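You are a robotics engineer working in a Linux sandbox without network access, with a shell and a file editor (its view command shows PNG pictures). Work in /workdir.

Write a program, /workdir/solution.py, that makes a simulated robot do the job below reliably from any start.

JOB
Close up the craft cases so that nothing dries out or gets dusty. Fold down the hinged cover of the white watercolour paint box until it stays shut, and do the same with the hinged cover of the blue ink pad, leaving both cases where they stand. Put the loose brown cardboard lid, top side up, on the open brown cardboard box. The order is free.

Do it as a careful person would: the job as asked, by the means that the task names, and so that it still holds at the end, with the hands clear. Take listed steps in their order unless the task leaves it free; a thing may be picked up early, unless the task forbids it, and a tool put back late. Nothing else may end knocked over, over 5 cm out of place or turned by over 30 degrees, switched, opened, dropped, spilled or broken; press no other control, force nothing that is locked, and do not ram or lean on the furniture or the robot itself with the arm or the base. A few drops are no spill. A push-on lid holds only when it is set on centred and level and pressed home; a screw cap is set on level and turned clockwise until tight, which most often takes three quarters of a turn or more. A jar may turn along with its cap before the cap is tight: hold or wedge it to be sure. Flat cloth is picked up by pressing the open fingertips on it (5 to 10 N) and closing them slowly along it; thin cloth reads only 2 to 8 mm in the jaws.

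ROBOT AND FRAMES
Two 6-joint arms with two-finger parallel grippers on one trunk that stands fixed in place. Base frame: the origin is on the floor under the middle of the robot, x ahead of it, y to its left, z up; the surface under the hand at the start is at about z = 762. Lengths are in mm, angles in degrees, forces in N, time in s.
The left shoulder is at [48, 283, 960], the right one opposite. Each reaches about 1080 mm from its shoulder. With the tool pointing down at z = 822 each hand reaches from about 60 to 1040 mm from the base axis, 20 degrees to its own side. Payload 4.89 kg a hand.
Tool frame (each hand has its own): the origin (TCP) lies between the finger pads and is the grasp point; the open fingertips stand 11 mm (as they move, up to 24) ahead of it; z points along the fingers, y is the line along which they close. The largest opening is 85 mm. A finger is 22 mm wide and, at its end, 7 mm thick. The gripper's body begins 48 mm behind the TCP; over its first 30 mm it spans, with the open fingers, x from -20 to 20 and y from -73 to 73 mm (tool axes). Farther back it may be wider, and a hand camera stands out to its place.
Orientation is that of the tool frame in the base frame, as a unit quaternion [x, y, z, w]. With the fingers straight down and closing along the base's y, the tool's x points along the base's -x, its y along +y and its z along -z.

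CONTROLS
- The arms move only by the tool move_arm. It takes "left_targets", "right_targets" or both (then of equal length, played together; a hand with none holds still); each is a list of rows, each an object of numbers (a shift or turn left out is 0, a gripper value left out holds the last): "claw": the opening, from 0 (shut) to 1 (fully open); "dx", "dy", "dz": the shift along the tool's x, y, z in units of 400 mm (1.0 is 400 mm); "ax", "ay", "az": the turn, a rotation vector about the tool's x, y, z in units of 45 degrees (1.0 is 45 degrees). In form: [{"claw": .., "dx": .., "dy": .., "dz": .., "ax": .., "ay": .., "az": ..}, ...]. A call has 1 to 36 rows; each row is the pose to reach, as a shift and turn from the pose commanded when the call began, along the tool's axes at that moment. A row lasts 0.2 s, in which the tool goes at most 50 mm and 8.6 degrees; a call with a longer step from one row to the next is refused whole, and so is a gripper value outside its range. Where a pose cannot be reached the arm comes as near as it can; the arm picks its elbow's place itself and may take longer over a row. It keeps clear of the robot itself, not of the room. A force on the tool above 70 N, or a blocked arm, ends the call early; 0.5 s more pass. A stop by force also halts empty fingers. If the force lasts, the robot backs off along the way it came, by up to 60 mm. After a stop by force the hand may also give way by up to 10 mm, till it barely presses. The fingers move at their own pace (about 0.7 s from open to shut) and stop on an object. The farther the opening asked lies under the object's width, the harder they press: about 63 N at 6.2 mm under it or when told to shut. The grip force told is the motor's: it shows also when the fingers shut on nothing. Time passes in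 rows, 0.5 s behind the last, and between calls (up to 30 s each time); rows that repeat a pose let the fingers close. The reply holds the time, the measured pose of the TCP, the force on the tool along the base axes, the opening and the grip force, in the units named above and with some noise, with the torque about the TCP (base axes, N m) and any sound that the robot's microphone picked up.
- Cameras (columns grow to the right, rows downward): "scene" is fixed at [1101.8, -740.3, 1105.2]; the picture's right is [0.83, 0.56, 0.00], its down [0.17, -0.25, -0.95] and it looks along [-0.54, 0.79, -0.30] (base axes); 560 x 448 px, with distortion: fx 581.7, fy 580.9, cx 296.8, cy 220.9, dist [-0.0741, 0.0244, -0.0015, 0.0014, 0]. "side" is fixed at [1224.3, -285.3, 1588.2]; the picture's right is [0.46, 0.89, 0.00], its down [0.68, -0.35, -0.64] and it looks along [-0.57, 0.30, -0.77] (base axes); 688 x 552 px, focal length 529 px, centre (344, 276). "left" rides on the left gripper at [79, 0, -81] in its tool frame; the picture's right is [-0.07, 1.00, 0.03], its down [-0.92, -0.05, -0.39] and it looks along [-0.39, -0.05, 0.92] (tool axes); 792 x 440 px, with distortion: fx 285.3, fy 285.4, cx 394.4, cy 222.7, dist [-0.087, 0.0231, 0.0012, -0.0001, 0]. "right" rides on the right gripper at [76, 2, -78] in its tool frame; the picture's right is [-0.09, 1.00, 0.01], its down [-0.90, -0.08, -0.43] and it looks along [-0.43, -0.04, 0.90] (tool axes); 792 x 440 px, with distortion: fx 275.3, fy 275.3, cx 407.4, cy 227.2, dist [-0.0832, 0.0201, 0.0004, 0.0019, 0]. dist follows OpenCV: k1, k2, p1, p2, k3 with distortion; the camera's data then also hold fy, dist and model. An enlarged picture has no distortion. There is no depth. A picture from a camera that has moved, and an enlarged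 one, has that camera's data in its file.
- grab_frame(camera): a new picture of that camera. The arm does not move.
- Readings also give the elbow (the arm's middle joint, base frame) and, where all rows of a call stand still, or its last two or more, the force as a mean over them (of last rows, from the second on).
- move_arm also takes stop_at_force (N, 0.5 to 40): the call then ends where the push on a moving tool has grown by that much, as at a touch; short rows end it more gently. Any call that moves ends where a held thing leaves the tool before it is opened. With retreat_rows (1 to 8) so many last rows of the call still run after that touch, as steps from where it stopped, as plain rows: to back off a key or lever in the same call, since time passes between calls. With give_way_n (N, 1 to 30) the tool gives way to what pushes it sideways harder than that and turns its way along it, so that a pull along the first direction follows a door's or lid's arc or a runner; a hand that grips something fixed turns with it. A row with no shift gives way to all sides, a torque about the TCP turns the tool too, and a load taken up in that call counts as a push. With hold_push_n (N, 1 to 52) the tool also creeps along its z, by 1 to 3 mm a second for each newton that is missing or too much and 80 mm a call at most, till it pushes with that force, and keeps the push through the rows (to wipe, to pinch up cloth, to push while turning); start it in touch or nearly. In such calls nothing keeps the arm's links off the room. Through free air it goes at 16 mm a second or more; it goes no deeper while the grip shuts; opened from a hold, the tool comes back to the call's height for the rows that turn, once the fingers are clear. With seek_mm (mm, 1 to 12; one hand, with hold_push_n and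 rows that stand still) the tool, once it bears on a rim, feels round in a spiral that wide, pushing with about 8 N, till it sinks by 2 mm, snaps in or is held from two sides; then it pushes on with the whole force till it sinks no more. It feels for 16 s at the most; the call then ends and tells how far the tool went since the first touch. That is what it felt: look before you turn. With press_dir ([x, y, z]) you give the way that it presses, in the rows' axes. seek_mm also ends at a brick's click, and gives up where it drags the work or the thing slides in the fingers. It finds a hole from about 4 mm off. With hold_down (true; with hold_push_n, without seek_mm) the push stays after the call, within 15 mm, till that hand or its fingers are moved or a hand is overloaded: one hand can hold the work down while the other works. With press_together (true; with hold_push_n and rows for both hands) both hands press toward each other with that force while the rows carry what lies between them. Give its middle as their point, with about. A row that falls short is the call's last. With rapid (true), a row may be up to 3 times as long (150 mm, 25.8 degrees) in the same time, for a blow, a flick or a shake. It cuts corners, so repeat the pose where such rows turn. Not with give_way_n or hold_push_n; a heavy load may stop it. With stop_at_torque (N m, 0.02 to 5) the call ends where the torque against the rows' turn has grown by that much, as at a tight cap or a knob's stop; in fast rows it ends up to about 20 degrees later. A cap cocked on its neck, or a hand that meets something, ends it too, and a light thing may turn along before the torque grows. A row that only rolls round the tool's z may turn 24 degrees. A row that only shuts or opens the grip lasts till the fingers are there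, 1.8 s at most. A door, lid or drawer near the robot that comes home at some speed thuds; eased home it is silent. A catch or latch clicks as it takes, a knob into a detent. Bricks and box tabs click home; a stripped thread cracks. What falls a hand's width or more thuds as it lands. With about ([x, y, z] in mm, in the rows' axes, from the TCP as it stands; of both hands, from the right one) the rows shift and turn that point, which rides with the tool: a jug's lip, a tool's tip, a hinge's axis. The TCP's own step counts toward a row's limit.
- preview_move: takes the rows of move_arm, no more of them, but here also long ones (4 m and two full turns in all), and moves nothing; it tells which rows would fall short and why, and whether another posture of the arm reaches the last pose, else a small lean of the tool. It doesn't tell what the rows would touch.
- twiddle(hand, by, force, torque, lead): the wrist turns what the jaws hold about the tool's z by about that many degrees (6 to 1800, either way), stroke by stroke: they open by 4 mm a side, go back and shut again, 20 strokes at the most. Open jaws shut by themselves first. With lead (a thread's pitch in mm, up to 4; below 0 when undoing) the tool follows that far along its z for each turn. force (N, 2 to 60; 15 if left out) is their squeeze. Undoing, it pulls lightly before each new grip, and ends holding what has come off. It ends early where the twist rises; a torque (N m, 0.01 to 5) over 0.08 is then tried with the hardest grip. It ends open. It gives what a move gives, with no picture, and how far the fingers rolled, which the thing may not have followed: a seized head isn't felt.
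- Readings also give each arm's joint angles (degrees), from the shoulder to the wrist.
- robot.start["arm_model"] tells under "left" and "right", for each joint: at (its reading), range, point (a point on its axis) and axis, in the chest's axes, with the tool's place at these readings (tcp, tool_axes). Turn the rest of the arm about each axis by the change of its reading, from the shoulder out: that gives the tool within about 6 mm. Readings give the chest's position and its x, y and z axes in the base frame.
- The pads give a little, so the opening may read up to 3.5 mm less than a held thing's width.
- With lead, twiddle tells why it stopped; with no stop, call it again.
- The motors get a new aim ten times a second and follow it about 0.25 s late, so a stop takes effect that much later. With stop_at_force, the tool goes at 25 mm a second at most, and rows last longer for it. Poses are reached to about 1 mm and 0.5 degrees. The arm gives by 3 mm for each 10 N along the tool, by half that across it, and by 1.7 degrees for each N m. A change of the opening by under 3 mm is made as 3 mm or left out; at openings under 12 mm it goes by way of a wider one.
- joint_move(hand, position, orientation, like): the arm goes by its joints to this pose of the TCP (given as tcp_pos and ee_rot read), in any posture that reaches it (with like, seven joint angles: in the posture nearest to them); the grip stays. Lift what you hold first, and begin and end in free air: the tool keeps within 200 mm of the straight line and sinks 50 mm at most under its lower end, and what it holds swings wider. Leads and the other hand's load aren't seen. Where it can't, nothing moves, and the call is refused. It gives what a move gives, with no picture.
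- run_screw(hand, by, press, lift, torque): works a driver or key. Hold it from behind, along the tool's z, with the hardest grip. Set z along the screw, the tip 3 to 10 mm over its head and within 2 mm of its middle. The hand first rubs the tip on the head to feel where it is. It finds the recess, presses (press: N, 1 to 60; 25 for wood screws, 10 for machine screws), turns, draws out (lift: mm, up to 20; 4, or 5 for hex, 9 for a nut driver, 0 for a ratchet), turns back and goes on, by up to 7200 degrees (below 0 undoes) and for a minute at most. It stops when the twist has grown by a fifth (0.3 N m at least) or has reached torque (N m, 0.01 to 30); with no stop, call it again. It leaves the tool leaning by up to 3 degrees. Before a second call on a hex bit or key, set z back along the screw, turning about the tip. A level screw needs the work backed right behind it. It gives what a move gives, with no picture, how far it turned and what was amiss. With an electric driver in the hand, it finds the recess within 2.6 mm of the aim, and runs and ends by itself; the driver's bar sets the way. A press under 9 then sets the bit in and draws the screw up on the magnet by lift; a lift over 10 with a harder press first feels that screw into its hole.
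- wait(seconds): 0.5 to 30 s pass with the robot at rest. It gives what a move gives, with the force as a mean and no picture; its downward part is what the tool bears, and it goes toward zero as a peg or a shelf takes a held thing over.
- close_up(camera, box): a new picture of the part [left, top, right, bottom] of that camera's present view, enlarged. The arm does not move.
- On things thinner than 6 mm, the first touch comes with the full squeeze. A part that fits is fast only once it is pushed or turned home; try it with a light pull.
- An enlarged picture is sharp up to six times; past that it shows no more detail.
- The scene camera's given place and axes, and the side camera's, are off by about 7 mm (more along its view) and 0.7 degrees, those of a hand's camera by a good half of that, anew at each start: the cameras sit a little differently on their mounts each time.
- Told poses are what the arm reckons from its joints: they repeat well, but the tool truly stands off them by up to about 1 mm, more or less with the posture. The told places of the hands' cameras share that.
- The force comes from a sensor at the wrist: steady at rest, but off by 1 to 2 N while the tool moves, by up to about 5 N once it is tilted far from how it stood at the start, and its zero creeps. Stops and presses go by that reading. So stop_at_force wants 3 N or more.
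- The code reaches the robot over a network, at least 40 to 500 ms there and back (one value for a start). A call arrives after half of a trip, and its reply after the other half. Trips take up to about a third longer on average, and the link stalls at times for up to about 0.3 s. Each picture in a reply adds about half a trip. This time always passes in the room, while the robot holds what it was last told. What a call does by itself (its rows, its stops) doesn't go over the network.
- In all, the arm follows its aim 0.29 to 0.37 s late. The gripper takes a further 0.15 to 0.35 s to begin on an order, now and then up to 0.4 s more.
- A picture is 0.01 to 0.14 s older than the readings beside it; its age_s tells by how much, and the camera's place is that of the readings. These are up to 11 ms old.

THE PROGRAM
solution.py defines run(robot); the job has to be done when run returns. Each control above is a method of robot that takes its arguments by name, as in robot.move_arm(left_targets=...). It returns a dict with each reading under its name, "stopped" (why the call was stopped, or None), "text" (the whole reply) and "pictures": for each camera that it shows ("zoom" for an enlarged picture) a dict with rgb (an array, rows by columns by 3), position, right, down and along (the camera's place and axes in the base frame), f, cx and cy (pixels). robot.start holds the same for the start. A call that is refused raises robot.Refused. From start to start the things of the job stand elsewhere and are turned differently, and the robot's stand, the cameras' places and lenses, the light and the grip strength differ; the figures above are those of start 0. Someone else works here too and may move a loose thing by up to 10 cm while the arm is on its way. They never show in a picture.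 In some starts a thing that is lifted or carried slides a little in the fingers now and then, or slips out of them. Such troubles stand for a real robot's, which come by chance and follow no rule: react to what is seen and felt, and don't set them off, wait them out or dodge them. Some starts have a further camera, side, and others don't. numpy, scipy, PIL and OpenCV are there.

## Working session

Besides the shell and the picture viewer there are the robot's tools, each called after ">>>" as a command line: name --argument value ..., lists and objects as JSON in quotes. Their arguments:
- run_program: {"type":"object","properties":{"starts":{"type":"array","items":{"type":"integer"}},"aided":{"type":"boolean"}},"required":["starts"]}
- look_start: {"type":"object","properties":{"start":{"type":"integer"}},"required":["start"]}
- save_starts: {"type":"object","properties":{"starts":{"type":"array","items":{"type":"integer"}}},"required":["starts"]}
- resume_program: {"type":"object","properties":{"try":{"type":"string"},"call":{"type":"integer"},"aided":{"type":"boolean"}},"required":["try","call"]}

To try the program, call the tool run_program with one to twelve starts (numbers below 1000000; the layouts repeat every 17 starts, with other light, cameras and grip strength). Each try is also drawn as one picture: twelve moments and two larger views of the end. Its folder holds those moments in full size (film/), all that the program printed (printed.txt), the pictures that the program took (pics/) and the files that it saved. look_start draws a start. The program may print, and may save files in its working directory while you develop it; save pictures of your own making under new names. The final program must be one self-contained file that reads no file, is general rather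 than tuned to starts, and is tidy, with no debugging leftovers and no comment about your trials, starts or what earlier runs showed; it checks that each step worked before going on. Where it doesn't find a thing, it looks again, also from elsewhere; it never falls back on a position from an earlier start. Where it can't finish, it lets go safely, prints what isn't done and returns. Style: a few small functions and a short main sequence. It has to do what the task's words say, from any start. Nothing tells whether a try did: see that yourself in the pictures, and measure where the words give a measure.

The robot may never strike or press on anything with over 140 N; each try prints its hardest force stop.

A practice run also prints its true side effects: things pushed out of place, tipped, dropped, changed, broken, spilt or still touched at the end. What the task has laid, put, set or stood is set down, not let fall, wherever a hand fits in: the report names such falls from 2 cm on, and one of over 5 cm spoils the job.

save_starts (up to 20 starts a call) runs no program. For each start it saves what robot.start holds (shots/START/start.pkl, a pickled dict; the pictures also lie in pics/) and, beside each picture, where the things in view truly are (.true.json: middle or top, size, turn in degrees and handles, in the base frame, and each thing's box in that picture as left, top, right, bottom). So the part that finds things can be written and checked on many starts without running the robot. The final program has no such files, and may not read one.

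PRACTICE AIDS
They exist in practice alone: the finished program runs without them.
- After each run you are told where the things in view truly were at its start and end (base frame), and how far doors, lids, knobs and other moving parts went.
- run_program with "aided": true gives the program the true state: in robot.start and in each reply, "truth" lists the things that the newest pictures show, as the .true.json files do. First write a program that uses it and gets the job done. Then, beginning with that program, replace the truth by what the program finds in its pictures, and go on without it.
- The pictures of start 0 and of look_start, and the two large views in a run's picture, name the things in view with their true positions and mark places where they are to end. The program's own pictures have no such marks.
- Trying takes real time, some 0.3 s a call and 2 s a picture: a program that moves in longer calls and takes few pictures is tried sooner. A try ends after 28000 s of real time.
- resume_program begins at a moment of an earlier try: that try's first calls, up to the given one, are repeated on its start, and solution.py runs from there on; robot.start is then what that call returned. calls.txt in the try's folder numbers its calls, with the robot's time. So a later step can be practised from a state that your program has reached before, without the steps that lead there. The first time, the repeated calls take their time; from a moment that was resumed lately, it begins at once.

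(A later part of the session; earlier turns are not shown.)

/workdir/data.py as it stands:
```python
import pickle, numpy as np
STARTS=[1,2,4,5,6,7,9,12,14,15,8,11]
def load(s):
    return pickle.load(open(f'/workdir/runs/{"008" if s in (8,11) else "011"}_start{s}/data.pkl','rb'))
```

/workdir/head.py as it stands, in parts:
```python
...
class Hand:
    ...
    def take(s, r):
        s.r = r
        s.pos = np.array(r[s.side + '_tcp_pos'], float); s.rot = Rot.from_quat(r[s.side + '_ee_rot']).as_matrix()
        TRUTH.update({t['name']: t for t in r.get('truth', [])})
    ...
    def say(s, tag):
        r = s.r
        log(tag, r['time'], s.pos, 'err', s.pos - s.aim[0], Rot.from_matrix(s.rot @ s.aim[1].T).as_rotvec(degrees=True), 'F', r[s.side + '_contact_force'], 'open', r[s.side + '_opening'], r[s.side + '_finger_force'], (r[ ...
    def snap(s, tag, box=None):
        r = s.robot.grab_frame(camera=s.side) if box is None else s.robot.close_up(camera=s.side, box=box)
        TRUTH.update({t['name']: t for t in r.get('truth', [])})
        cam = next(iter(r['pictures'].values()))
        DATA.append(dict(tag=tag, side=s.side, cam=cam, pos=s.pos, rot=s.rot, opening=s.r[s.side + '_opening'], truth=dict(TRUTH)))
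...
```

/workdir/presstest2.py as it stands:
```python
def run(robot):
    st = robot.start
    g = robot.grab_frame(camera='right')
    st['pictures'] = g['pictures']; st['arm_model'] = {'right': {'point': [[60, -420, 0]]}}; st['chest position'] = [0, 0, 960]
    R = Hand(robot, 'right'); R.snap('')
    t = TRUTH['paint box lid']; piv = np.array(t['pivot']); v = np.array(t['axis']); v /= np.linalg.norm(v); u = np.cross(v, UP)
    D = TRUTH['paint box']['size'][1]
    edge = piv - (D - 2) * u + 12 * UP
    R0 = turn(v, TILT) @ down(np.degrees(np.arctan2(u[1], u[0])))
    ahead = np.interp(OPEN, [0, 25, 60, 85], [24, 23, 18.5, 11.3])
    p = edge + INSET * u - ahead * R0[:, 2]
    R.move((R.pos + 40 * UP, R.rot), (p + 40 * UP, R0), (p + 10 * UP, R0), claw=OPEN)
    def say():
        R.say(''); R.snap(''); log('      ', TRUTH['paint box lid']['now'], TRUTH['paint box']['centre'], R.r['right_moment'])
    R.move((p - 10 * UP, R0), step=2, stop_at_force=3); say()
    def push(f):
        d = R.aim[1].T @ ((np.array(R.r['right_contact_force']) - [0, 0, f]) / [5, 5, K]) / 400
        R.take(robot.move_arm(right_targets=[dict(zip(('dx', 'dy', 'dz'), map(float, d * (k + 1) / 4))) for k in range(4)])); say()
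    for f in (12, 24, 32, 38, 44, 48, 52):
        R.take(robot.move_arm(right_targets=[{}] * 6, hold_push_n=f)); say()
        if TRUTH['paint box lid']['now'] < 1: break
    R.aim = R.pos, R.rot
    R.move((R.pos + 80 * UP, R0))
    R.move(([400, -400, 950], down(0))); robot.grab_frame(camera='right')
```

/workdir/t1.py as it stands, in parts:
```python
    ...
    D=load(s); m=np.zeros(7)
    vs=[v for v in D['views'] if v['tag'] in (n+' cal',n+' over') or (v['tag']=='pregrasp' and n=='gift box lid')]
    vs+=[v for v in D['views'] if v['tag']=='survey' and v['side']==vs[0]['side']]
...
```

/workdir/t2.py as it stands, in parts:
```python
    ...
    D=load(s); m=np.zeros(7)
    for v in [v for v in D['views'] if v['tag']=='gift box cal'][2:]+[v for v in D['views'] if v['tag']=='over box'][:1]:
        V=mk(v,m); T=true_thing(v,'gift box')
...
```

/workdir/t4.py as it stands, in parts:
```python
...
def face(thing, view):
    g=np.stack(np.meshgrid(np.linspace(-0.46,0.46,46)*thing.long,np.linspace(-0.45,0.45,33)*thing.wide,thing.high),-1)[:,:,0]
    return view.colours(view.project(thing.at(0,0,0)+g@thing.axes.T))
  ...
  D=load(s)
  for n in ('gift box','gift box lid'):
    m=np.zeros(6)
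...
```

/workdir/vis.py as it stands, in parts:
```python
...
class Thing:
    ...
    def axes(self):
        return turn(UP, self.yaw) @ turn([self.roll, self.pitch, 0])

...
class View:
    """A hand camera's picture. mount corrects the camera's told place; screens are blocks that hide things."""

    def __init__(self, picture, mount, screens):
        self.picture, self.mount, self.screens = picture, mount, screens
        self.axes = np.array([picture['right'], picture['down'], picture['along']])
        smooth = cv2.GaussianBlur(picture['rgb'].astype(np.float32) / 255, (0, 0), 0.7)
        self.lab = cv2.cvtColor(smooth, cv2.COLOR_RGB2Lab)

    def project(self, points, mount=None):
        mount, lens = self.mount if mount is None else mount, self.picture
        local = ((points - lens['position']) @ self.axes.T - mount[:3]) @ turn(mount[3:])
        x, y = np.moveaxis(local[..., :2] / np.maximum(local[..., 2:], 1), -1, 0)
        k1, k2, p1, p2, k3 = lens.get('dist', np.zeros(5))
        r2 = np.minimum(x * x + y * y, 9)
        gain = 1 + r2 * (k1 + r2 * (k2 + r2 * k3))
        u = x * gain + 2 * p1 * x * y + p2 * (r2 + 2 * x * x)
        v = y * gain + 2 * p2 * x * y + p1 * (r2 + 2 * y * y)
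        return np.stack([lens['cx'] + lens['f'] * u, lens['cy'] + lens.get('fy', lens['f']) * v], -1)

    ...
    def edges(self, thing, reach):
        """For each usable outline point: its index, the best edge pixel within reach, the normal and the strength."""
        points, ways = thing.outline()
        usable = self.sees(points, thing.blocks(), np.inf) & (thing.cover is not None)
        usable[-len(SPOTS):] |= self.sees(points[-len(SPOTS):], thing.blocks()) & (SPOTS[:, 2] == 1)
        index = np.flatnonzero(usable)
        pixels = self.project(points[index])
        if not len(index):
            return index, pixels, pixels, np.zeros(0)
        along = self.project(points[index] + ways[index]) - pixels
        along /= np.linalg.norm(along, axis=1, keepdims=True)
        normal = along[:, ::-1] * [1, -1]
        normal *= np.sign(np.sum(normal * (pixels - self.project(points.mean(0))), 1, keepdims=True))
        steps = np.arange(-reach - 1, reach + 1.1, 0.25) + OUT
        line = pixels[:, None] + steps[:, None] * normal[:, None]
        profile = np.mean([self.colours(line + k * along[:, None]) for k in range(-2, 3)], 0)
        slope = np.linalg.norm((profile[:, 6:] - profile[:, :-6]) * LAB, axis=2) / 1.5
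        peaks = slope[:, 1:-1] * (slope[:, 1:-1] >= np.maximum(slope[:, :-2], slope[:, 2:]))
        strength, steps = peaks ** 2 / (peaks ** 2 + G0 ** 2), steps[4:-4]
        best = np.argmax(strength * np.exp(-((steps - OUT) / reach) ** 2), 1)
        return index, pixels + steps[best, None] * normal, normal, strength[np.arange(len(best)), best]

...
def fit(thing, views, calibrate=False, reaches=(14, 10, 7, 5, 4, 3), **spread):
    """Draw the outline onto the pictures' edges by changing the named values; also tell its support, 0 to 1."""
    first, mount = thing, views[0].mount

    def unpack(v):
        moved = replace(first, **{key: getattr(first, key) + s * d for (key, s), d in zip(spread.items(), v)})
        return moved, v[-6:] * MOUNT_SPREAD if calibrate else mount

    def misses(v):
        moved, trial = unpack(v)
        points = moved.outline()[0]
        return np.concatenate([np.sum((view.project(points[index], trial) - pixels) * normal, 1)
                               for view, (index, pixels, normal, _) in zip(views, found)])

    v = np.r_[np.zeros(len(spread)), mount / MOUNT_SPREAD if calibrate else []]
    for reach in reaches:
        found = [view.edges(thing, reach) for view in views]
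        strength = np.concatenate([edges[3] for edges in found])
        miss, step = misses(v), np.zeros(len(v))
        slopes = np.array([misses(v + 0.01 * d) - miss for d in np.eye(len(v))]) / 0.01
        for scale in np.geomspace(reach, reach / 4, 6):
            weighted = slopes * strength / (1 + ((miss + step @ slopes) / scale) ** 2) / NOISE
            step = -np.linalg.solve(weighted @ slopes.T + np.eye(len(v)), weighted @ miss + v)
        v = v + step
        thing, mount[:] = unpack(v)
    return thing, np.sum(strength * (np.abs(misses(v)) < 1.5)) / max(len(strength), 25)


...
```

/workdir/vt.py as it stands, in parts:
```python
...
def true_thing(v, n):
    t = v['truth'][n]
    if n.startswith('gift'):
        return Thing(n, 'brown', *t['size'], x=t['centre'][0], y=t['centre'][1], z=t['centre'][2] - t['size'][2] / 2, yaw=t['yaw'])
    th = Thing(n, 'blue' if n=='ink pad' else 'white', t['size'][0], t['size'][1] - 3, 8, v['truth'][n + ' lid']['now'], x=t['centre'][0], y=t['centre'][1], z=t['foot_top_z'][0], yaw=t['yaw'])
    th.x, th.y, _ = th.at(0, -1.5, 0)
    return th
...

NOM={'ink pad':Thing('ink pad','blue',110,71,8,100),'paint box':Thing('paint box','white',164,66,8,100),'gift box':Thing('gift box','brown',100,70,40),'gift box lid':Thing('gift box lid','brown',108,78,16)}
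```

```bash
cd /workdir && cat > final.py <<'EOF'
"""Shut the ink pad and the paint box, and put the cardboard lid on its box.

Lengths are in mm, angles in degrees. Poses are 4 x 4 frames; a hand's frame has its origin
at the TCP, z back along the fingers, y along their closing line and x away from the camera.
"""
from dataclasses import dataclass, replace
from itertools import product

import cv2
import numpy as np
from numpy.linalg import inv, norm
from scipy.spatial.transform import Rotation

TOOL_SIGNS = np.array([-1.0, 1.0, -1.0])
FULLY_OPEN = 85.0
ROUGH_TABLE = 762.0
MOUNT_SPREAD = np.array([3, 3, 3, 0.35, 0.35, 0.35])
MIN_SUPPORT = 0.5
TRIES = 8
LOOKOUTS = [[(680, -400), (680, -130), (660, 160), (660, 460)],
            [(780, -280), (560, -200), (760, 250), (540, 300), (600, 580), (600, -560)]]


class Setback(Exception):
    """A step did not go as planned; it can be tried again after a new look."""


class GiveUp(Exception):
    """A part of the job cannot be finished."""


# Geometry

def frame(x=0.0, y=0.0, z=0.0, yaw=0.0, pitch=0.0, roll=0.0):
    pose = np.eye(4)
    pose[:3, :3] = Rotation.from_euler('ZYX', [yaw, pitch, roll], degrees=True).as_matrix()
    pose[:3, 3] = x, y, z
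    return pose


def numbers(pose):
    """The arguments of frame() that give this pose."""
    return np.r_[pose[:3, 3], Rotation.from_matrix(pose[:3, :3]).as_euler('ZYX', degrees=True)]


def carry(pose, points):
    return points @ pose[:3, :3].T + pose[:3, 3]


def nearest_yaw(yaw, wanted):
    """The given yaw or its opposite, whichever is nearer to the wanted one."""
    return wanted + (yaw - wanted + 90) % 180 - 90


def cube_edges():
    """Points on the edges of the cube from -1 to 1, and the edges' directions there."""
    edges = [(np.roll([t, a, b], axis), np.eye(3)[axis])
             for axis, a, b, t in product(range(3), (-1, 1), (-1, 1), np.linspace(-0.9, 0.9, 20))
             if axis < 2 or abs(t) < 0.1]
    return map(np.array, zip(*edges))


EDGE_POINTS, EDGE_WAYS = cube_edges()


@dataclass
class Thing:
    """A block standing on (x, y, z). A case also has a cover, hinged along its +y side and open by that angle."""
    name: str
    colour: str
    usual_size: tuple
    hollow: bool = False
    hinged: bool = False
    cover: float = 0.0
    scale: float = 1.0
    x: float = 0.0
    y: float = 0.0
    z: float = ROUGH_TABLE
    yaw: float = 0.0
    pitch: float = 0.0
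    roll: float = 0.0

    @property
    def size(self):
        return self.scale * np.array(self.usual_size)

    @property
    def foot(self):
        return frame(self.x, self.y, self.z, self.yaw, self.pitch, self.roll)

    @property
    def top(self):
        return self.foot @ frame(z=self.size[2])

    def lip(self, angle):
        """The frame in the middle of the cover's free edge, on its outer face."""
        _, wide, high = self.size
        return self.top @ frame(y=wide / 2, roll=-angle) @ frame(y=-wide, z=high + 1)

    def put(self, foot):
        return replace(self, **dict(zip(('x', 'y', 'z', 'yaw', 'pitch', 'roll'), numbers(foot))))

    def blocks(self):
        """The middle frame and half sizes of each part."""
        tops = [self.top, self.lip(self.cover)] if self.hinged else [self.top]
        return [(top @ frame(z=-self.size[2] / 2), self.size / 2) for top in tops]

    def outline(self):
        blocks = self.blocks()
        return (np.vstack([carry(middle, EDGE_POINTS * half) for middle, half in blocks]),
                np.vstack([EDGE_WAYS @ middle[:3, :3].T for middle, _ in blocks]))


INK_PAD = Thing('ink pad', 'blue', (110, 71, 7.7), hinged=True)
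PAINT_BOX = Thing('paint box', 'white', (164, 66, 7.4), hinged=True)
BOX = Thing('cardboard box', 'brown', (100, 70, 40), hollow=True)
LID = Thing('cardboard lid', 'brown', (108, 78, 16))


# Seeing

class View:
    """A hand camera's picture. mount corrects the camera's told place; screens are blocks that hide things."""

    def __init__(self, picture, mount, screens):
        self.picture, self.mount, self.screens = picture, mount, screens
        self.axes = np.array([picture['right'], picture['down'], picture['along']])
        smooth = cv2.GaussianBlur(picture['rgb'].astype(np.float32) / 255, (0, 0), 0.7)
        self.lab = cv2.cvtColor(smooth, cv2.COLOR_RGB2Lab)

    def project(self, points):
        lens = self.picture
        local = carry(frame(*self.mount), (points - lens['position']) @ self.axes.T)
        x, y = np.moveaxis(local[..., :2] / np.maximum(local[..., 2:], 1), -1, 0)
        k1, k2, p1, p2, k3 = lens.get('dist', np.zeros(5))
        r2 = np.minimum(x * x + y * y, 9)
        gain = 1 + r2 * (k1 + r2 * (k2 + r2 * k3))
        u = x * gain + 2 * p1 * x * y + p2 * (r2 + 2 * x * x)
        v = y * gain + 2 * p2 * x * y + p1 * (r2 + 2 * y * y)
        return np.stack([lens['cx'] + lens['f'] * u, lens['cy'] + lens.get('fy', lens['f']) * v], -1)

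    def colours(self, pixels):
        return cv2.remap(self.lab, pixels.astype(np.float32), None, cv2.INTER_LINEAR, borderMode=cv2.BORDER_REPLICATE)

    def sees(self, points, blocks=(), depth=1):
        """Which points are in the picture with a free line of sight, out to depth times their distance."""
        pixels = self.project(points)
        seen = np.all((pixels > 3) & (pixels < np.array(self.lab.shape[1::-1]) - 4), -1)
        eye = self.picture['position'] - self.mount[:3] @ self.axes
        for middle, half in [*blocks, *self.screens]:
            start, ray = carry(inv(middle), eye), (points - eye) @ middle[:3, :3] + 1e-9
            a, b = (0.05 - half - start) / ray, (half - 0.05 - start) / ray
            seen &= np.minimum(a, b).max(-1) > np.minimum(np.maximum(a, b).min(-1), depth)
        return seen

    def edges(self, thing, reach):
        """For each usable outline point: its index, the best edge pixel within reach, the normal and the strength."""
        (points, ways), blocks, count = thing.outline(), thing.blocks(), len(EDGE_POINTS)
        usable = self.sees(points, blocks, np.inf) & thing.hinged
        usable[-count:] |= self.sees(points[-count:], blocks) & (EDGE_POINTS[:, 2] == 1)
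        index = np.flatnonzero(usable)
        pixels = self.project(points[index])
        if not len(index):
            return index, pixels, pixels, np.zeros(0)
        along = self.project(points[index] + ways[index]) - pixels
        along /= norm(along, axis=1, keepdims=True)
        normal = along[:, ::-1] * [1, -1]
        normal *= np.sign(np.sum(normal * (pixels - self.project(points.mean(0))), 1, keepdims=True))
        steps = np.arange(-reach - 1, reach + 1.1, 0.25)
        lines = pixels[:, None] + (steps[:, None] + 1) * normal[:, None]
        profile = np.mean([self.colours(lines + k * along[:, None]) for k in range(-2, 3)], 0) * [0.7, 1, 1]
        slope = norm(profile[:, 6:] - profile[:, :-6], axis=2)
        peaks = slope[:, 1:-1] * (slope[:, 1:-1] >= np.maximum(slope[:, :-2], slope[:, 2:]))
        strength = peaks ** 2 / (peaks ** 2 + 9)
        rows, best = np.arange(len(index)), np.argmax(strength * np.exp(-(steps[4:-4] / reach) ** 2), 1)
        return index, lines[rows, best + 4], normal, strength[rows, best]


def fit(thing, views, calibrate=False, **spread):
    """Draw the outline onto the pictures' edges by changing the named values (and, to calibrate, the mount).

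    Gives the fitted thing and, for each view, how well each outline point is supported (0 to 1).
    """
    def adopt(values):
        if calibrate:
            views[0].mount[:] = values[-6:] * MOUNT_SPREAD
        return replace(thing, **{key: getattr(thing, key) + spread[key] * v for key, v in zip(spread, values)})

    def misses(values):
        points = adopt(values).outline()[0]
        return [np.sum((view.project(points[index]) - pixels) * normal, 1)
                for view, (index, pixels, normal, _) in zip(views, found)]

    values = np.zeros(len(spread) + 6 * calibrate)
    unit = np.eye(len(values))
    for reach in (18, 14, 10, 7, 5, 4, 3):
        fitted = adopt(values)
        found = [view.edges(fitted, reach) for view in views]
        strength, miss = np.concatenate([edges[3] for edges in found]), np.concatenate(misses(values))
        slopes = np.array([np.concatenate(misses(values + 0.01 * nudge)) - miss for nudge in unit]) / 0.01
        step = np.zeros(len(values))
        for width in np.geomspace(reach, reach / 4, 6):
            weighted = slopes * strength / (1 + ((miss + step @ slopes) / width) ** 2) / 3
            step = -np.linalg.solve(weighted @ slopes.T + unit, weighted @ miss + values)
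        values = values + step
    support = [edges[3] * (np.abs(miss) < 2) for edges, miss in zip(found, misses(values))]
    return adopt(values), support


def has_colour(lab, colour):
    light, red, yellow = np.moveaxis(lab, -1, 0)
    if colour == 'blue':
        return (yellow < -4) & (red > -0.1 * yellow - 3)
    if colour == 'white':
        return (np.hypot(red, yellow) < 24) & (light > 45)
    return (yellow > 2) & (yellow > 0.9 * red) & (red > -15)


def looks_like(thing, view):
    """Whether the top has the thing's colour and, for cardboard, is plain (lid) or shows an inside (box)."""
    grid = np.stack(np.meshgrid(np.linspace(-0.46, 0.46, 46), np.linspace(-0.45, 0.45, 33), 0), -1)[:, :, 0]
    points = carry(thing.top, grid * thing.size)
    lab, seen = view.colours(view.project(points)), view.sees(points)
    if seen.mean() < 0.8 or has_colour(lab, thing.colour)[seen].mean() < 0.2:
        return False
    shade = np.log(lab[..., 0] + 15)
    patchy = np.abs(shade - cv2.GaussianBlur(shade, (0, 0), 3))[seen].mean() > 0.019
    return thing.hinged or patchy == thing.hollow


def rectangles(thing, view, centre, span):
    """The three likeliest places, within span of centre, of a rectangle with the size and colour of the thing's top."""
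    cell, n = 2.0, int(span / 2) + 50
    grid = cell * np.stack(np.meshgrid(np.arange(-n, n + 1), np.arange(-n, n + 1), 0), -1)[:, :, 0]
    plane = grid + [centre[0], centre[1], thing.top[2, 3]]
    lab = view.colours(view.project(plane))
    coloured = np.float32(has_colour(lab, thing.colour) & view.sees(plane))
    half = np.round(thing.size[:2] / 2 / cell).astype(int)
    yaws, scores = np.arange(0.0, 180, 5), []
    for yaw in yaws:
        turn = cv2.getRotationMatrix2D((n, n), yaw, 1)
        turned = cv2.warpAffine(lab, turn, coloured.shape)
        slope = [norm(cv2.Sobel(turned, -1, 1 - k, k), axis=2) / 8 for k in (0, 1)]
        score = np.minimum(0.3 + 2.3 * cv2.blur(cv2.warpAffine(coloured, turn, coloured.shape), tuple(2 * half)), 1)
        for k, length in enumerate([(1, 2 * half[1]), (2 * half[0], 1)]):
            straight = np.maximum(slope[k] - 2 * slope[1 - k], 0)
            side = cv2.blur(cv2.dilate(straight / (straight + 2), np.ones((3, 3))), length)
            side = np.maximum(side, 0.9 * cv2.dilate(side, np.ones((5, 5)))).clip(0)
            score *= (np.roll(side, half[k], 1 - k) * np.roll(side, -half[k], 1 - k)) ** 0.25
        scores.append(cv2.warpAffine(score, turn, coloured.shape, flags=cv2.WARP_INVERSE_MAP))
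    best, best_yaw = np.max(scores, 0) * (norm(grid, axis=2) < span), yaws[np.argmax(scores, 0)]
    for _ in range(3):
        peak = np.unravel_index(best.argmax(), best.shape)
        yield replace(thing, x=plane[peak][0], y=plane[peak][1], yaw=best_yaw[peak], pitch=0.0, roll=0.0)
        best[norm(plane - plane[peak], axis=2) < 35] = 0


def recognise(thing, views, centre, span, calibrate=False, **spread):
    """The best match for the thing near centre, as (evidence, thing), or None."""
    mount, matches = views[0].mount, []
    before = mount.copy()
    postures = product((0, 180), (3, 60, 100)) if thing.hinged else [(0, 0)]
    for (half_turn, cover), guess in product(postures, rectangles(thing, views[0], centre, span)):
        guess = replace(guess, yaw=guess.yaw - half_turn, cover=cover)
        guess, _ = fit(guess, views[:1], x=10, y=10, yaw=5, cover=5)
        found, support = fit(guess, views, calibrate, x=15, y=15, yaw=8, cover=10, scale=0.04, **spread)
        if (min(np.sum(s) / max(len(s), 40) for s in support) > MIN_SUPPORT and abs(found.scale - 1) < 0.14
                and looks_like(found, views[0])):
            matches.append((np.sum(np.concatenate(support) - MIN_SUPPORT), found, mount.copy()))
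        mount[:] = before
    if not matches:
        return None
    evidence, found, mount[:] = max(matches, key=lambda match: match[0])
    return evidence, found


def confirm(thing, view, **spread):
    """The thing as a new picture shows it, provided that it is still about where it was."""
    found, [support] = fit(thing, [view], x=5, y=5, yaw=3, **spread)
    if np.sum(support) / max(len(support), 20) < MIN_SUPPORT or norm(found.top[:3, 3] - thing.top[:3, 3]) > 12:
        raise Setback(f'the {thing.name} is not where it was expected')
    return found


# Moving

class Hand:
    def __init__(self, robot, side):
        self.robot, self.side, self.reply = robot, side, robot.start
        self.aim = self.pose
        self.mount = np.zeros(6)
        self.eye = carry(inv(self.pose), np.array(robot.start['pictures'][side]['position']))
        self.shoulder = np.add(robot.start['arm_model'][side]['point'][0], robot.start['chest position'])

    def read(self, name):
        return np.array(self.reply[f'{self.side}_{name}'], float)

    @property
    def pose(self):
        pose = frame(*self.read('tcp_pos'))
        pose[:3, :3] = Rotation.from_quat(self.read('ee_rot')).as_matrix() * TOOL_SIGNS
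        return pose

    def row(self, pose, opening):
        change = inv(self.aim) @ pose
        shift = change[:3, 3] * TOOL_SIGNS / 400
        turn = Rotation.from_matrix(change[:3, :3]).as_rotvec(degrees=True) * TOOL_SIGNS / 45
        row = dict(zip(('dx', 'dy', 'dz', 'ax', 'ay', 'az'), map(float, [*shift, *turn])))
        return row if opening is None else {**row, 'claw': float(min(opening / FULLY_OPEN, 1))}

    def move(self, *poses, step=40.0, opening=None, **options):
        """Go through the poses at step mm a row; false if the move was stopped."""
        path = [self.aim]
        for pose in poses:
            start, end = numbers(path[-1]), numbers(pose)
            count = max(norm((end - start)[:3]) / step, norm((end - start)[3:], 1) / min(step, 8))
            path += [frame(*between) for between in np.linspace(start, end, int(count) + 2)[1:]]
        for first in range(1, len(path), 36):
            part = path[first:first + 36]
            rows = [self.row(pose, opening) for pose in part]
            self.reply = self.robot.move_arm(**{f'{self.side}_targets': rows}, **options)
            if self.reply['stopped']:
                self.aim = self.pose
                return False
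            # Rows count from the commanded pose, which is not told: keep the estimate of it near the readings.
            error = numbers(inv(part[-1]) @ self.pose)
            share = 0 if abs(self.read('contact_force')[2]) > 4 else 1 if norm(error) > 3 else 0.25
            self.aim = part[-1] @ frame(*(share * error))
        return True

    def ease(self, *poses, step=4.0, force=4.0):
        """Move slowly where nothing should resist."""
        if not self.move(*poses, step=step, stop_at_force=force):
            raise Setback('the hand met resistance or lost its hold')

    def grip(self, opening):
        self.move(self.aim, opening=opening)

    def withdraw(self):
        """Back off along the fingers, then rise clear of everything on the table."""
        if self.aim[2, 3] < ROUGH_TABLE + 140:
            back = self.aim @ frame(z=50)
            self.move(back, step=12)
            self.move(frame(back[0, 3], back[1, 3], ROUGH_TABLE + 190, numbers(back)[3]))

    def park(self):
        self.withdraw()
        rest = frame(450, self.shoulder[1], 1020)
        if norm(self.aim - rest) > 10:
            self.move(rest, opening=FULLY_OPEN)

    def distance(self, x, y):
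        return np.hypot(x - self.shoulder[0], y - self.shoulder[1])

    def bearing(self, x, y):
        return np.degrees(np.arctan2(y - self.shoulder[1], x - self.shoulder[0]))

    def leaned(self, pose, pivot, least=0):
        """The pose, leaned about pivot toward the robot until the wrist is within the arm's reach."""
        outward = frame(*pivot, self.bearing(*pivot[:2]))
        for angle in range(least, 50, 2):
            leaned = outward @ frame(pitch=-angle) @ inv(outward) @ pose
            x, y, z = carry(leaned, np.array([0, 0, 242])) - self.shoulder
            if np.hypot(np.sqrt(max(x * x + y * y - 134 ** 2, 0)) - 100, z) < 803:
                break
        return leaned

    def look(self):
        picture = self.robot.grab_frame(camera=self.side)['pictures'][self.side]
        spread = self.read('opening') / 2
        tip = np.interp(spread, [0, 22, 42], [25, 22, 13])
        parts = [(0, -80, (24, 75, 34))]
        for side in (-1, 1):
            parts += [(side * (spread + 9), tip - 25, (14, 11, 25)), (side * (spread + 15), -50, (21, 25, 25))]
        return View(picture, self.mount, [(self.pose @ frame(y=y, z=-ahead), np.array(half)) for y, ahead, half in parts])

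    def look_at(self, point, distance, turn, pitch):
        camera = frame(*point, self.bearing(*point[:2]) + turn, pitch - 15) @ frame(z=distance, pitch=15)
        self.move(self.leaned(camera @ frame(*-self.eye), point, 8 if turn else 0), opening=FULLY_OPEN)
        return self.look()


def nearest_hand(hands, *things):
    """The hand that reaches the things best; the other one gets out of its way."""
    chosen, other = sorted(hands, key=lambda hand: max(hand.distance(thing.x, thing.y) for thing in things))
    other.park()
    return chosen


# Finding

def survey(hands, lookouts):
    views = []
    for x, y in lookouts:
        hand = min(hands, key=lambda hand: hand.distance(x, y))
        hand.move(frame(x, y, 1070, pitch=10), opening=FULLY_OPEN)
        views.append(hand.look())
    return views


def sightings(thing, views):
    """Where the thing seems to be in pictures from high above, best first."""
    matches = [recognise(thing, [view], view.picture['position'] + [110, 0, 0], 270) for view in views]
    return [found for _, found in sorted(filter(None, matches), key=lambda match: -match[0])]


def search(hands, thing):
    """Look the table over for the thing, from further places if need be."""
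    for hand in hands:
        hand.park()
    for lookouts in LOOKOUTS:
        for found in sightings(replace(thing, z=ROUGH_TABLE), survey(hands, lookouts)):
            return found
    raise GiveUp(f'the {thing.name} was not found')


def measure(hand, thing):
    """The thing as three close pictures show it, or None. All but the hollow box also calibrate the camera."""
    point = thing.top[:3, 3] + [0, 0, 35 if thing.cover > 20 else 0]
    side = np.copysign(90, numbers(hand.aim)[3] - hand.bearing(thing.x, thing.y))
    views = [hand.look_at(point, 310, side, 15)]
    rough = recognise(thing, views, point, 170, z=10)
    if not rough:
        return None
    point[:2] = rough[1].x, rough[1].y
    views += [hand.look_at(point, 200, 0, -18), hand.look_at(point, 190, -side, 15)]
    tilt = {'pitch': 8, 'roll': 8} if thing.name == LID.name else {}
    match = recognise(thing, views, point, 30, not thing.hollow, z=20, **tilt)
    return match and match[1]


def locate(hands, thing, *others):
    """The hand to use and the thing as it stands now."""
    for _ in range(3):
        hand = nearest_hand(hands, thing, *others)
        found = measure(hand, thing) or measure(hand, thing)
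        if found:
            return hand, found
        thing = search(hands, thing)
    raise GiveUp(f'the {thing.name} could not be measured')


# The hinged covers

def bend_cover(hand, case):
    """Take the upright cover loosely between the fingers and turn it, so that the case is not shoved along."""
    half_turn = nearest_yaw(case.yaw, hand.bearing(case.x, case.y)) - case.yaw

    def fork(angle, back=0):
        return case.lip(angle) @ frame(z=-4.5, roll=106) @ frame(z=back - 7, yaw=half_turn)

    above = [hand.leaned(pose, pose[:3, 3]) for pose in (fork(case.cover, 80), fork(case.cover, 45))]
    hand.move(*above, opening=45)
    case = confirm(case, hand.look(), cover=2)
    hand.ease(fork(case.cover), step=5)
    hand.grip(12.5)
    try:
        hand.ease(*[fork(angle) for angle in np.linspace(case.cover, 60, 9)], step=3, force=7)
    finally:
        hand.grip(25)
    hand.move(fork(60, 50), step=10)
    return replace(case, cover=60)


def fingertips_on(hand, case, angle, inset, lift=0):
    """The pose with both fingertips, 70 mm apart, at the height of the cover's lip and inset from it."""
    lip = case.lip(angle)[:3, 3]
    x, y, z = lip + inset * case.foot[:3, 1]
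    return hand.leaned(frame(x, y, z + 17 + lift, nearest_yaw(case.yaw + 90, hand.bearing(case.x, case.y))), lip)


def lay_cover(hand, case):
    """Push the leaning cover down until it rests on its catch."""
    angles = np.linspace(case.cover + 15, 12, 7)
    hand.move(fingertips_on(hand, case, angles[0], 22, 30), opening=70)
    hand.ease(*[fingertips_on(hand, case, angle, 22, -angle / 6) for angle in angles], step=5, force=7)


def latch_cover(hand, case):
    """Press on the lip harder and harder until the catch clicks; the spread fingers cushion the snap."""
    hand.move(fingertips_on(hand, case, case.cover, 6, 30), opening=70)
    case = confirm(case, hand.look())
    hand.move(fingertips_on(hand, case, case.cover, 6, 6), fingertips_on(hand, case, 0, 6, -3), step=3, stop_at_force=3)
    for force in (12, 24, 35, 43, 49, 54, 59, 61):
        if 'click' in str(hand.reply.get('heard')) or hand.pose[2, 3] < case.lip(0)[2, 3] + 5:
            break
        shift = (hand.read('contact_force') - [0, 0, force]) / [5, 5, 2.4]
        hand.move(frame(*shift) @ hand.aim, step=1.5)


def shut_case(hands, case):
    for attempt in range(TRIES + 1):
        hand, case = locate(hands, case)
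        if case.cover < 1.7:
            return
        if attempt == TRIES:
            raise GiveUp('its cover does not stay shut')
        try:
            if case.cover > 20:
                lay_cover(hand, bend_cover(hand, case) if case.cover > 68 else case)
            else:
                latch_cover(hand, case)
        except Setback as setback:
            print(f'Looking again: {setback}.')
        hand.withdraw()


# The cardboard lid

def squeeze_lightly(hand, width):
    """Narrow the grip until the fingers just feel the lid; the gripper only takes changes of over 3 mm."""
    felt = False
    for opening in np.arange(width + 1.5, width - 3.6, -0.25):
        hand.grip(opening + 3.2)
        hand.grip(opening)
        if felt:
            return
        felt = hand.read('finger_force') > 0.6
    raise Setback('the fingers did not feel the lid')


def pick_lid(hand, lid):
    """Take the lid by its long sides; gives its pose in the hand."""
    lid = lid.put(lid.foot @ frame(yaw=nearest_yaw(lid.yaw, hand.bearing(lid.x, lid.y)) - lid.yaw))
    hand.move(lid.top @ frame(z=60), opening=FULLY_OPEN)
    for height in (22, 1):
        lid = confirm(lid, hand.look())
        hand.ease(lid.top @ frame(z=height), force=3)
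    x, y, z, yaw, _, _ = numbers(inv(hand.pose) @ confirm(lid, hand.look()).foot)
    if abs(y) > 4 or abs(yaw) > 6:
        raise Setback('the lid is not between the fingers')
    squeeze_lightly(hand, lid.size[1])
    return frame(x, 0, z)


def seat_lid(hand, lid, box, in_hand):
    """Hook one corner of the lid over the box, draw it snug, then level the lid and lower it."""
    corner = frame(-lid.size[0] / 2 + 3, lid.size[1] / 2 - 3)

    def held(tilt, out, height):
        return box.top @ corner @ frame(-out, out, height, 0, -5.5 * tilt, -7.5 * tilt) @ inv(corner) @ inv(in_hand)

    hand.move(held(1, 4, 5), step=8)
    hand.ease(held(1, 4, -6), step=3, force=3)
    hand.ease(held(1, -3, -6), held(1, -2, -6), held(0, -2, -6), step=2, force=3)
    hand.move(held(0, -2, 2.5 - lid.size[2]), step=1.5, stop_at_force=3)


def fit_lid(hand, lid, box, free_spot):
    """Carry the lid low to the box and seat it; if that fails while it is held, set it down again."""
    in_hand = pick_lid(hand, lid)
    box = replace(box, yaw=nearest_yaw(box.yaw, hand.bearing(box.x, box.y) * 0.75 + numbers(hand.aim)[3] * 0.25))
    lifted = frame(z=max(box.top[2, 3] + 7 - lid.z, 20)) @ hand.aim
    if not (hand.move(lifted, step=10) and hand.move(box.top @ frame(x=35, z=7) @ inv(in_hand), step=25)):
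        raise Setback('the lid slipped out of the fingers')
    try:
        view = hand.look()
        held = confirm(lid.put(hand.pose @ in_hand), view, z=3, pitch=8, roll=1)
        view.screens += held.blocks()
        seat_lid(hand, held, confirm(box, view), inv(hand.pose) @ held.foot)
    except Setback:
        if 'left the tool' not in str(hand.reply['stopped']):
            hand.move(frame(z=box.top[2, 3] + 15 - (hand.aim @ in_hand)[2, 3]) @ hand.aim, step=10)
            spot = frame(free_spot.x, free_spot.y, free_spot.z, nearest_yaw(free_spot.yaw, 0)) @ inv(in_hand)
            hand.move(frame(z=box.size[2] + 7) @ spot, step=25)
            hand.move(spot, step=4, stop_at_force=3)
        raise


def cap_box(hands, lid, box):
    free_spot = lid
    for attempt in range(TRIES + 1):
        hand, lid = locate(hands, lid, box)
        x, y, z, _, pitch, roll = numbers(inv(box.top) @ lid.foot)
        level = np.hypot(pitch, roll) < 3
        if level and np.hypot(x, y) < 120 and -1.2 < z / lid.size[2] < -0.45:
            return
        if attempt == TRIES:
            raise GiveUp('the lid does not sit on the box')
        if level and lid.z < box.z + 15:
            free_spot = lid
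            hand, box = locate([hand, *[other for other in hands if other is not hand]], box, lid)
        try:
            fit_lid(hand, lid, box, free_spot)
        except Setback as setback:
            print(f'Looking again: {setback}.')
        lid = replace(lid, x=hand.pose[0, 3], y=hand.pose[1, 3], z=box.z + 15)
        hand.grip(FULLY_OPEN)
        hand.withdraw()


def run(robot):
    hands = [Hand(robot, 'left'), Hand(robot, 'right')]
    views = survey(hands, LOOKOUTS[0])
    for task, things in ((shut_case, [INK_PAD]), (shut_case, [PAINT_BOX]), (cap_box, [LID, BOX])):
        try:
            task(hands, *[(sightings(thing, views) or [search(hands, thing)])[0] for thing in things])
        except (GiveUp, robot.Refused) as reason:
            print(f'Not done: the {things[-1].name} is not closed ({reason}).')
    for hand in hands:
        hand.park()
EOF
cat > debug.py <<'EOF'


# ---- debug hooks
import pickle, time as _time
np.set_printoptions(precision=1, suppress=True, linewidth=200)
_VIEWS = []
def log(*a): print(*a, file=open('log.txt', 'a'))
def _t(t): return None if t is None else f'{t.name[-7:]} ({t.x:.1f},{t.y:.1f},{t.z:.1f}) yaw {t.yaw:.1f} pr {t.pitch:.1f},{t.roll:.1f} sc {t.scale:.3f} cov {t.cover:.1f}'
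_look, _move, _recognise, _confirm, _fit = Hand.look, Hand.move, recognise, confirm, fit
def _l(s):
    v = _look(s); v.n = len(_VIEWS)
    _VIEWS.append(dict(side=s.side, picture=v.picture, screens=list(v.screens), pose=s.pose, mount=s.mount.copy()))
    return v
def _m(s, *p, **k):
    ok = _move(s, *p, **k); r = s.reply
    log('   mv', s.side[0], r['time'], numbers(s.pose), 'err', numbers(inv(p[-1]) @ s.pose)[:3], 'F', s.read('contact_force'), 'o', k.get('opening') and round(float(k['opening']), 2), s.read('opening'), s.read('finger_force'), (r['stopped'] or '')[28:70], r.get('heard', ''), 'REACH' * ('out of reach' in r['text']))
    return ok
_SUP = {}
def fit(thing, views, *a, **k):
    f, s = _fit(thing, views, *a, **k); _SUP[id(f)] = _SUP['last'] = (f, [round(float(np.sum(x) / max(len(x), 1)), 2) for x in s], [len(x) for x in s]); return f, s
def recognise(thing, views, centre, span, *a, **k):
    t0 = _time.process_time(); m = _recognise(thing, views, centre, span, *a, **k)
    _VIEWS[views[0].n].setdefault('calls', []).append(('recognise', dict(vars(thing)), [v.n for v in views], np.array(centre), span, a, k, m and dict(vars(m[1]))))
    log('REC', thing.name, [v.n for v in views], m and (round(float(m[0])), _t(m[1]), _SUP[id(m[1])][1]), views[0].mount if len(views) > 1 else '', round(_time.process_time() - t0, 1))
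    return m
def confirm(thing, view, **k):
    _VIEWS[view.n].setdefault('calls', []).append(('confirm', dict(vars(thing)), k))
    try: return _confirm(thing, view, **k)
    finally: log('CONF', view.n, _t(_SUP['last'][0]), _SUP['last'][1:], 'd', numbers(inv(thing.top) @ _SUP['last'][0].top))
Hand.look, Hand.move = _l, _m
_run = run
def run(robot):
    try: _run(robot)
    finally: pickle.dump(_VIEWS, open('views.pkl', 'wb'))
EOF
cat > t5.py <<'EOF'
from final import *
from data import *
import time
np.set_printoptions(precision=1, suppress=True, linewidth=200)
class FH(Hand):
    def __init__(s,v,m):
        s.side=v['side']; s.mount=m; s.reply={s.side+'_tcp_pos':v['pos'],s.side+'_ee_rot':Rotation.from_matrix(v['rot']).as_quat(),s.side+'_opening':v['opening']}
        s.robot=s; s.v=v
    def grab_frame(s,camera): return {'pictures':{camera:s.v['cam']}}
def mk(v,m): return FH(v,m).look()
N={'ink pad':INK_PAD,'paint box':PAINT_BOX,'gift box lid':LID,'gift box':BOX}
def err(f,v,n):
    if f is None: return None
    t=v['truth'][n]; c=(f.foot@frame(y=1.5*f.hinged,z=0 if f.hinged else f.size[2]/2))[:3,3]
    return np.r_[c-[*t['centre'][:2],t['foot_top_z'][0] if f.hinged else t['centre'][2]],(f.yaw-t['yaw']+180)%360-180 if f.hinged else nearest_yaw(f.yaw,t['yaw'])-t['yaw'],f.size[0]-t['size'][0],f.cover-v['truth'][n+' lid']['now'] if f.hinged else np.hypot(f.pitch,f.roll)]
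if __name__=='__main__':
  for s in STARTS:
    D=load(s); W=D['views']; M={'left':np.zeros(6),'right':np.zeros(6)}
    S=[mk(v,M[v['side']]) for v in W[:4]]
    for n,T in N.items():
        if s in (8,11) and T.hinged: continue
        t0=time.time()
        g=sightings(T,S)
        vs=[v for v in W if v['tag']==n+' cal']; m=M[vs[0]['side']]; V=[mk(v,m) for v in vs]
        tilt = {'pitch': 8, 'roll': 8} if T is LID else {}
        f=recognise(g[0] if g else T,V,vs[0]['truth'][n]['centre'],30,not T.hollow,z=20,**tilt); f=f and f[1]
        print(s,n[-7:],[int(norm(err(x,W[3],n)[[0,1,3,5]])) for x in g],err(f,vs[0],n),round(time.time()-t0),end=' ')
        for v in W:
            if v['tag'] in (n+' over',) or (v['tag']=='over box' and T is BOX) or (v['tag']=='pregrasp' and T is LID):
                try:
                    view=mk(v,m)
                    if T is BOX:
                        h=confirm(lid.put(FH(v,m).pose@frame(z=-17)),view,z=3,pitch=8,roll=1); view.screens+=h.blocks(); print('held',err(h,v,'gift box lid')[[0,1,2,3,5]],end='')
                    print(err(confirm(f,view,cover=2),v,n)[[0,1,3]],end='')
                except Setback: print('SETBACK',end='')
                break
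        if T is LID: lid=f
        print()
EOF
python t5.py
```

```text
1 ink pad [115, 14] [-0.1 -0.3  0.3  0.3  1.4  1. ] 7 [-1.5  0.5  0. ]
1 int box [186, 338, 194, 410] [-0.3 -0.3  0.6  0.3  2.4 -7.5] 7 [-1.1 -0.2  0.8]
1 box lid [10, 579, 1144] [ 0.1 -0.2 -0.8  0.6 -0.4  1.9] 2 [0.7 1.6 0.4]
1 ift box [3, 3, 427] [ 0.7 -1.   1.3  0.6 -0.9  0. ] 2 held [-1.1 -1.9 -2.3  0.3  0.2][ 1.7 -0.   0.5]
2 ink pad [184] [ 0.5 -2.4 -2.6 -0.4 -7.6 -6.3] 7 [ 6.8 -2.4 -2.9]
2 int box [187, 132, 572, 426] [  30.     2.5   -4.8   -0.2   -3.7 -100.6] 7 [32.4  2.3  0.2]
2 box lid [8, 3] [-0.2  0.2 -1.   0.1  3.   0.5] 2 [-0.5 -0.7  0.1]
2 ift box [2, 4, 680] [-0.2  0.3 -1.2 -0.3  3.3  0. ] 2 SETBACK
4 ink pad [112, 194] [ -1.9  -1.1  19.9 179.6  -8.2 -81.4] 7 [  2.5  -6.  179.8]
4 int box [555, 180, 427, 187] None 7 Traceback (most recent call last):
  File "/workdir/t5.py", line 34, in <module>
    print(err(confirm(f,view,cover=2),v,n)[[0,1,3]],end='')
              ~~~~~~~^^^^^^^^^^^^^^^^
  File "/workdir/final.py", line 279, in confirm
    found, [support] = fit(thing, [view], x=5, y=5, yaw=3, **spread)
                       ~~~^^^^^^^^^^^^^^^^^^^^^^^^^^^^^^^^^^^^^^^^^^
  File "/workdir/final.py", line 197, in fit
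    fitted = adopt(values)
  File "/workdir/final.py", line 187, in adopt
    return replace(thing, **{key: getattr(thing, key) + spread[key] * v for key, v in zip(spread, values)})
                                  ~~~~~~~^^^^^^^^^^^^
AttributeError: 'NoneType' object has no attribute 'x'
```

```bash
cd /workdir && python - <<'EOF'
s=open('final.py').read()
a=s.index("        steps = np.arange(-reach - 1"); b=s.index("def fit(")
s=s[:a]+'''        steps = np.arange(-reach - 1, reach + 1.1, 0.25)
        lines = pixels[:, None] + (steps[:, None] + 0.7) * normal[:, None]
        strips = np.array([self.colours(lines + k * along[:, None]) for k in range(-2, 3)]) * [0.7, 1, 1]
        slope = norm((strips[:, :, 6:] - strips[:, :, :-6]).mean(0), axis=2)
        crest = slope[:, 1:-1] >= np.maximum(slope[:, :-2], slope[:, 2:])
        peaks = crest * np.maximum(slope[:, 1:-1] - norm(strips[0] - strips[-1], axis=2)[:, 4:-4], 0)
        strength = peaks ** 2 / (peaks ** 2 + (G1 if thing.hinged else G0))
        rows, best = np.arange(len(index)), np.argmax(strength * np.exp(-(steps[4:-4] / reach) ** 2), 1)
        return index, lines[rows, best + 4], normal, strength[rows, best]

G0, G1 = 6, 60

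'''+s[b:]
s=s.replace('''        index = np.flatnonzero(usable)
''','''        index = np.flatnonzero(usable)
        reach = max(2.5, reach * self.picture['f'] / norm(points.mean(0) - self.picture['position']))
''').replace("the best edge pixel within reach,","the best edge pixel within reach mm,")
s=s.replace("for reach in (18, 14, 10, 7, 5, 4, 3):","for reach in (9, 8, 6, 4, 3, 2, 1.5):").replace("np.geomspace(reach, reach / 4, 6)","np.geomspace(2 * reach, reach / 2, 6)")
s=s.replace("        yield replace(thing, x=plane[peak][0]","        yield best[peak], replace(thing, x=plane[peak][0]")
a=s.index("def recognise("); b=s.index("def confirm(")
s=s[:a]+'''def sight(thing, views, span=270, centre=None):
    """Roughly where the thing is, going by the picture that shows it best, or None."""
    places = [(score, place, view) for view in views for score, place in
              rectangles(thing, view, view.picture['position'] + [110, 0, 0] if centre is None else centre, span)]
    for score, place, view in sorted(places, key=lambda entry: -entry[0]):
        if score > 0.4 and looks_like(place, view):
            return place
    return None


def recognise(place, views):
    """The best supported fit of a sighted thing to several close pictures, or None. It calibrates the camera too."""
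    mount, calibrate = views[0].mount, not place.hollow
    best = -np.inf, None, mount.copy()
    spread = {'cover': 10} if place.hinged else {} if place.hollow else {'pitch': 8, 'roll': 8}
    for half_turn, cover in product((0, 180), (3, 55, 80, 100, 120)) if place.hinged else [(0, 0)]:
        guess = replace(place, yaw=place.yaw - half_turn, cover=cover)
        guess, _ = fit(guess, views, calibrate, x=15, y=15, z=20, yaw=5, scale=0.04)
        found, support = fit(guess, views, calibrate, x=5, y=5, z=5, yaw=3, scale=0.04, **spread)
        evidence = np.sum(np.concatenate(support) - MIN_SUPPORT)
        if evidence > best[0] and all(map(is_supported, support)) and abs(found.scale - 1) < 0.14:
            best = evidence, found, mount.copy()
    _, found, mount[:] = best
    return found


def is_supported(support):
    return np.sum(support) > MIN_SUPPORT * max(len(support), 20)


'''+s[b:]
s=s.replace("if np.sum(support) / max(len(support), 20) < MIN_SUPPORT or","if not is_supported(support) or")
s=s.replace("np.linspace(-0.46, 0.46, 46), np.linspace(-0.45, 0.45, 33)","np.linspace(-0.42, 0.42, 42), np.linspace(-0.4, 0.4, 30)")
open('final.py','w').write(s)
s=open('t5.py').read()
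s=s.replace("g=sightings(T,S)","g=sight(T,S)").replace("f=recognise(g[0] if g else T,V,vs[0]['truth'][n]['centre'],30,not T.hollow,z=20,**tilt); f=f and f[1]","g2=sight(g or T,V[-1:] if T.hinged else V[:1],170,vs[0]['truth'][n]['centre']); f=g2 and recognise(g2,V)").replace("[int(norm(err(x,W[3],n)[[0,1,3,5]])) for x in g]","[x and int(norm(err(x,W[3],n)[[0,1]])) for x in (g,g2)]").replace("        for v in W:\n","        for v in W if f else []:\n")
open('t5.py','w').write(s)
EOF
python t5.py
```

```text
1 ink pad [6, 5] None 4 
1 int box [5, 7] None 4 
1 box lid [11, 6] [ 0.1 -0.2 -0.8  0.6 -0.7  1.9] 2 [0.7 1.5 0.4]
1 ift box [4, 2] [ 0.7 -1.   1.5  0.6 -1.2  0. ] 2 held [-1.2 -2.  -2.5  0.3  0.3][1.5 0.2 0.5]
2 ink pad [6, 5] None 4 
2 int box [5, 5] None 4 
2 box lid [3, 4] [-0.2  0.2 -1.   0.1  2.9  0.5] 2 [-0.6 -0.7  0.2]
2 ift box [5, 2] [-0.1  0.3 -0.7 -0.3  2.8  0. ] 2 SETBACK
4 ink pad [12, 7] None 4 
4 int box [11, 5] None 4 
4 box lid [4, 0] [ 0.1  0.2 -0.1 -0.4  0.1  0.2] 2 [ 0.2  0.4 -0.3]
4 ift box [2, 2] [ 0.1  0.7  0.4 -0.7  0.3  0. ] 2 SETBACK
5 ink pad [4, 1] None 4 
5 int box [4, 2] None 4 
5 box lid [1, 2] [-0.2 -0.2 -0.5  0.3 -1.1  0.3] 2 [-0.4 -0.2  0.3]
5 ift box [1, 0] [-0.5 -0.7  1.7  0.3 -1.7  0. ] 2 held [-0.4  3.7 -1.9 -0.   0.1][-1.  -0.5  0.4]
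6 ink pad [5, 3] None 3 
6 int box [2, 5] None 4 
6 box lid [964, 0] [ 0.4 -0.5 -0.6  0.1 -0.7  0.3] 2 [-0.1 -0.6  0.1]
6 ift box [5, 2] [ 1.9 -0.5 -0.7 -0.2 -2.6  0. ] 2 held [ 1.2  3.6 -2.2 -0.2  0.1][ 1.6 -1.3  2. ]
7 ink pad [12, 2] None 3 
7 int box [11, 1] None 3 
7 box lid [5, 4] [-0.3 -1.1 -0.1 -0.  -0.8  0.2] 2 [-0.5 -0.9 -0. ]
7 ift box [9, 2] [ 0.5  0.   0.9 -0.2 -2.5  0. ] 2 held [-0.2  2.6 -1.3  0.   0.3][-0.3 -0.6 -0.2]
9 ink pad [7, 2] None 4 
9 int box [9, 1] None 3 
9 box lid [5, 4] [-0.8  0.  -0.4 -0.3  1.   0.1] 2 [-0.3  0.  -0.3]
9 ift box [1, 0] [ 0.1  0.6  1.8  0.5 -0.   0. ] 2 SETBACK
12 ink pad [1, 2] None 4 
12 int box [8, 4] None 4 
12 box lid [5, 5] [ 0.3  0.1 -0.2 -0.2  0.7  0.2] 2 [ 0.3  0.3 -0.2]
12 ift box [4, 2] [ 0.5  0.3  1.3  0.4 -0.8  0. ] 3 held [-3.9 -1.1 -0.1  0.1  0.4][-0.2  1.4  1. ]
14 ink pad [9, 3] None 4 
14 int box [8, 3] None 4 
14 box lid [5, 4] [ 0.6  0.  -0.8  0.1 -0.3  1.2] 2 [ 0.9  0.2 -0.2]
14 ift box [236, 2] [ 1.1  0.4  0.5 -0.2 -1.3  0. ] 2 held [ 0.6 -0.1 -1.  -0.6  0.6][ 2.   0.8 -0.4]
15 ink pad [11, 12] None 4 
15 int box [10, 9] None 4 
15 box lid [8, 7] [-0.3  1.1 -0.7 -0.4  3.4  0.1] 2 [ 0.1  2.6 -0.3]
15 ift box [3, 0] [-0.7  1.2  2.7 -0.2  1.5  0. ] 2 held [-1.3  3.5  2.4 -0.3  0.4][-1.   2.  -0.2]
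8 box lid [4, 4] [-0.1  0.5 -0.3  0.2  3.   0.4] 2 [0.5 0.7 0.3]
8 ift box [1, 2] [ 1.3  0.7 -1.8 -0.   3.3  0. ] 2 held [0.5 0.3 1.5 0.1 0.4][ 0.1  0.6 -0.3]
11 box lid [3, 2] [ 0.6 -0.2 -1.2 -0.7 -0.4  0.3] 2 [ 0.4 -0.1 -0.7]
11 ift box [2, 0] [ 0.4 -0.1 -1.  -0.4  0.   0. ] 2 held [-2.2 -3.2 -1.8 -0.8  0.3][ 0.4  0.6 -0.4]
```

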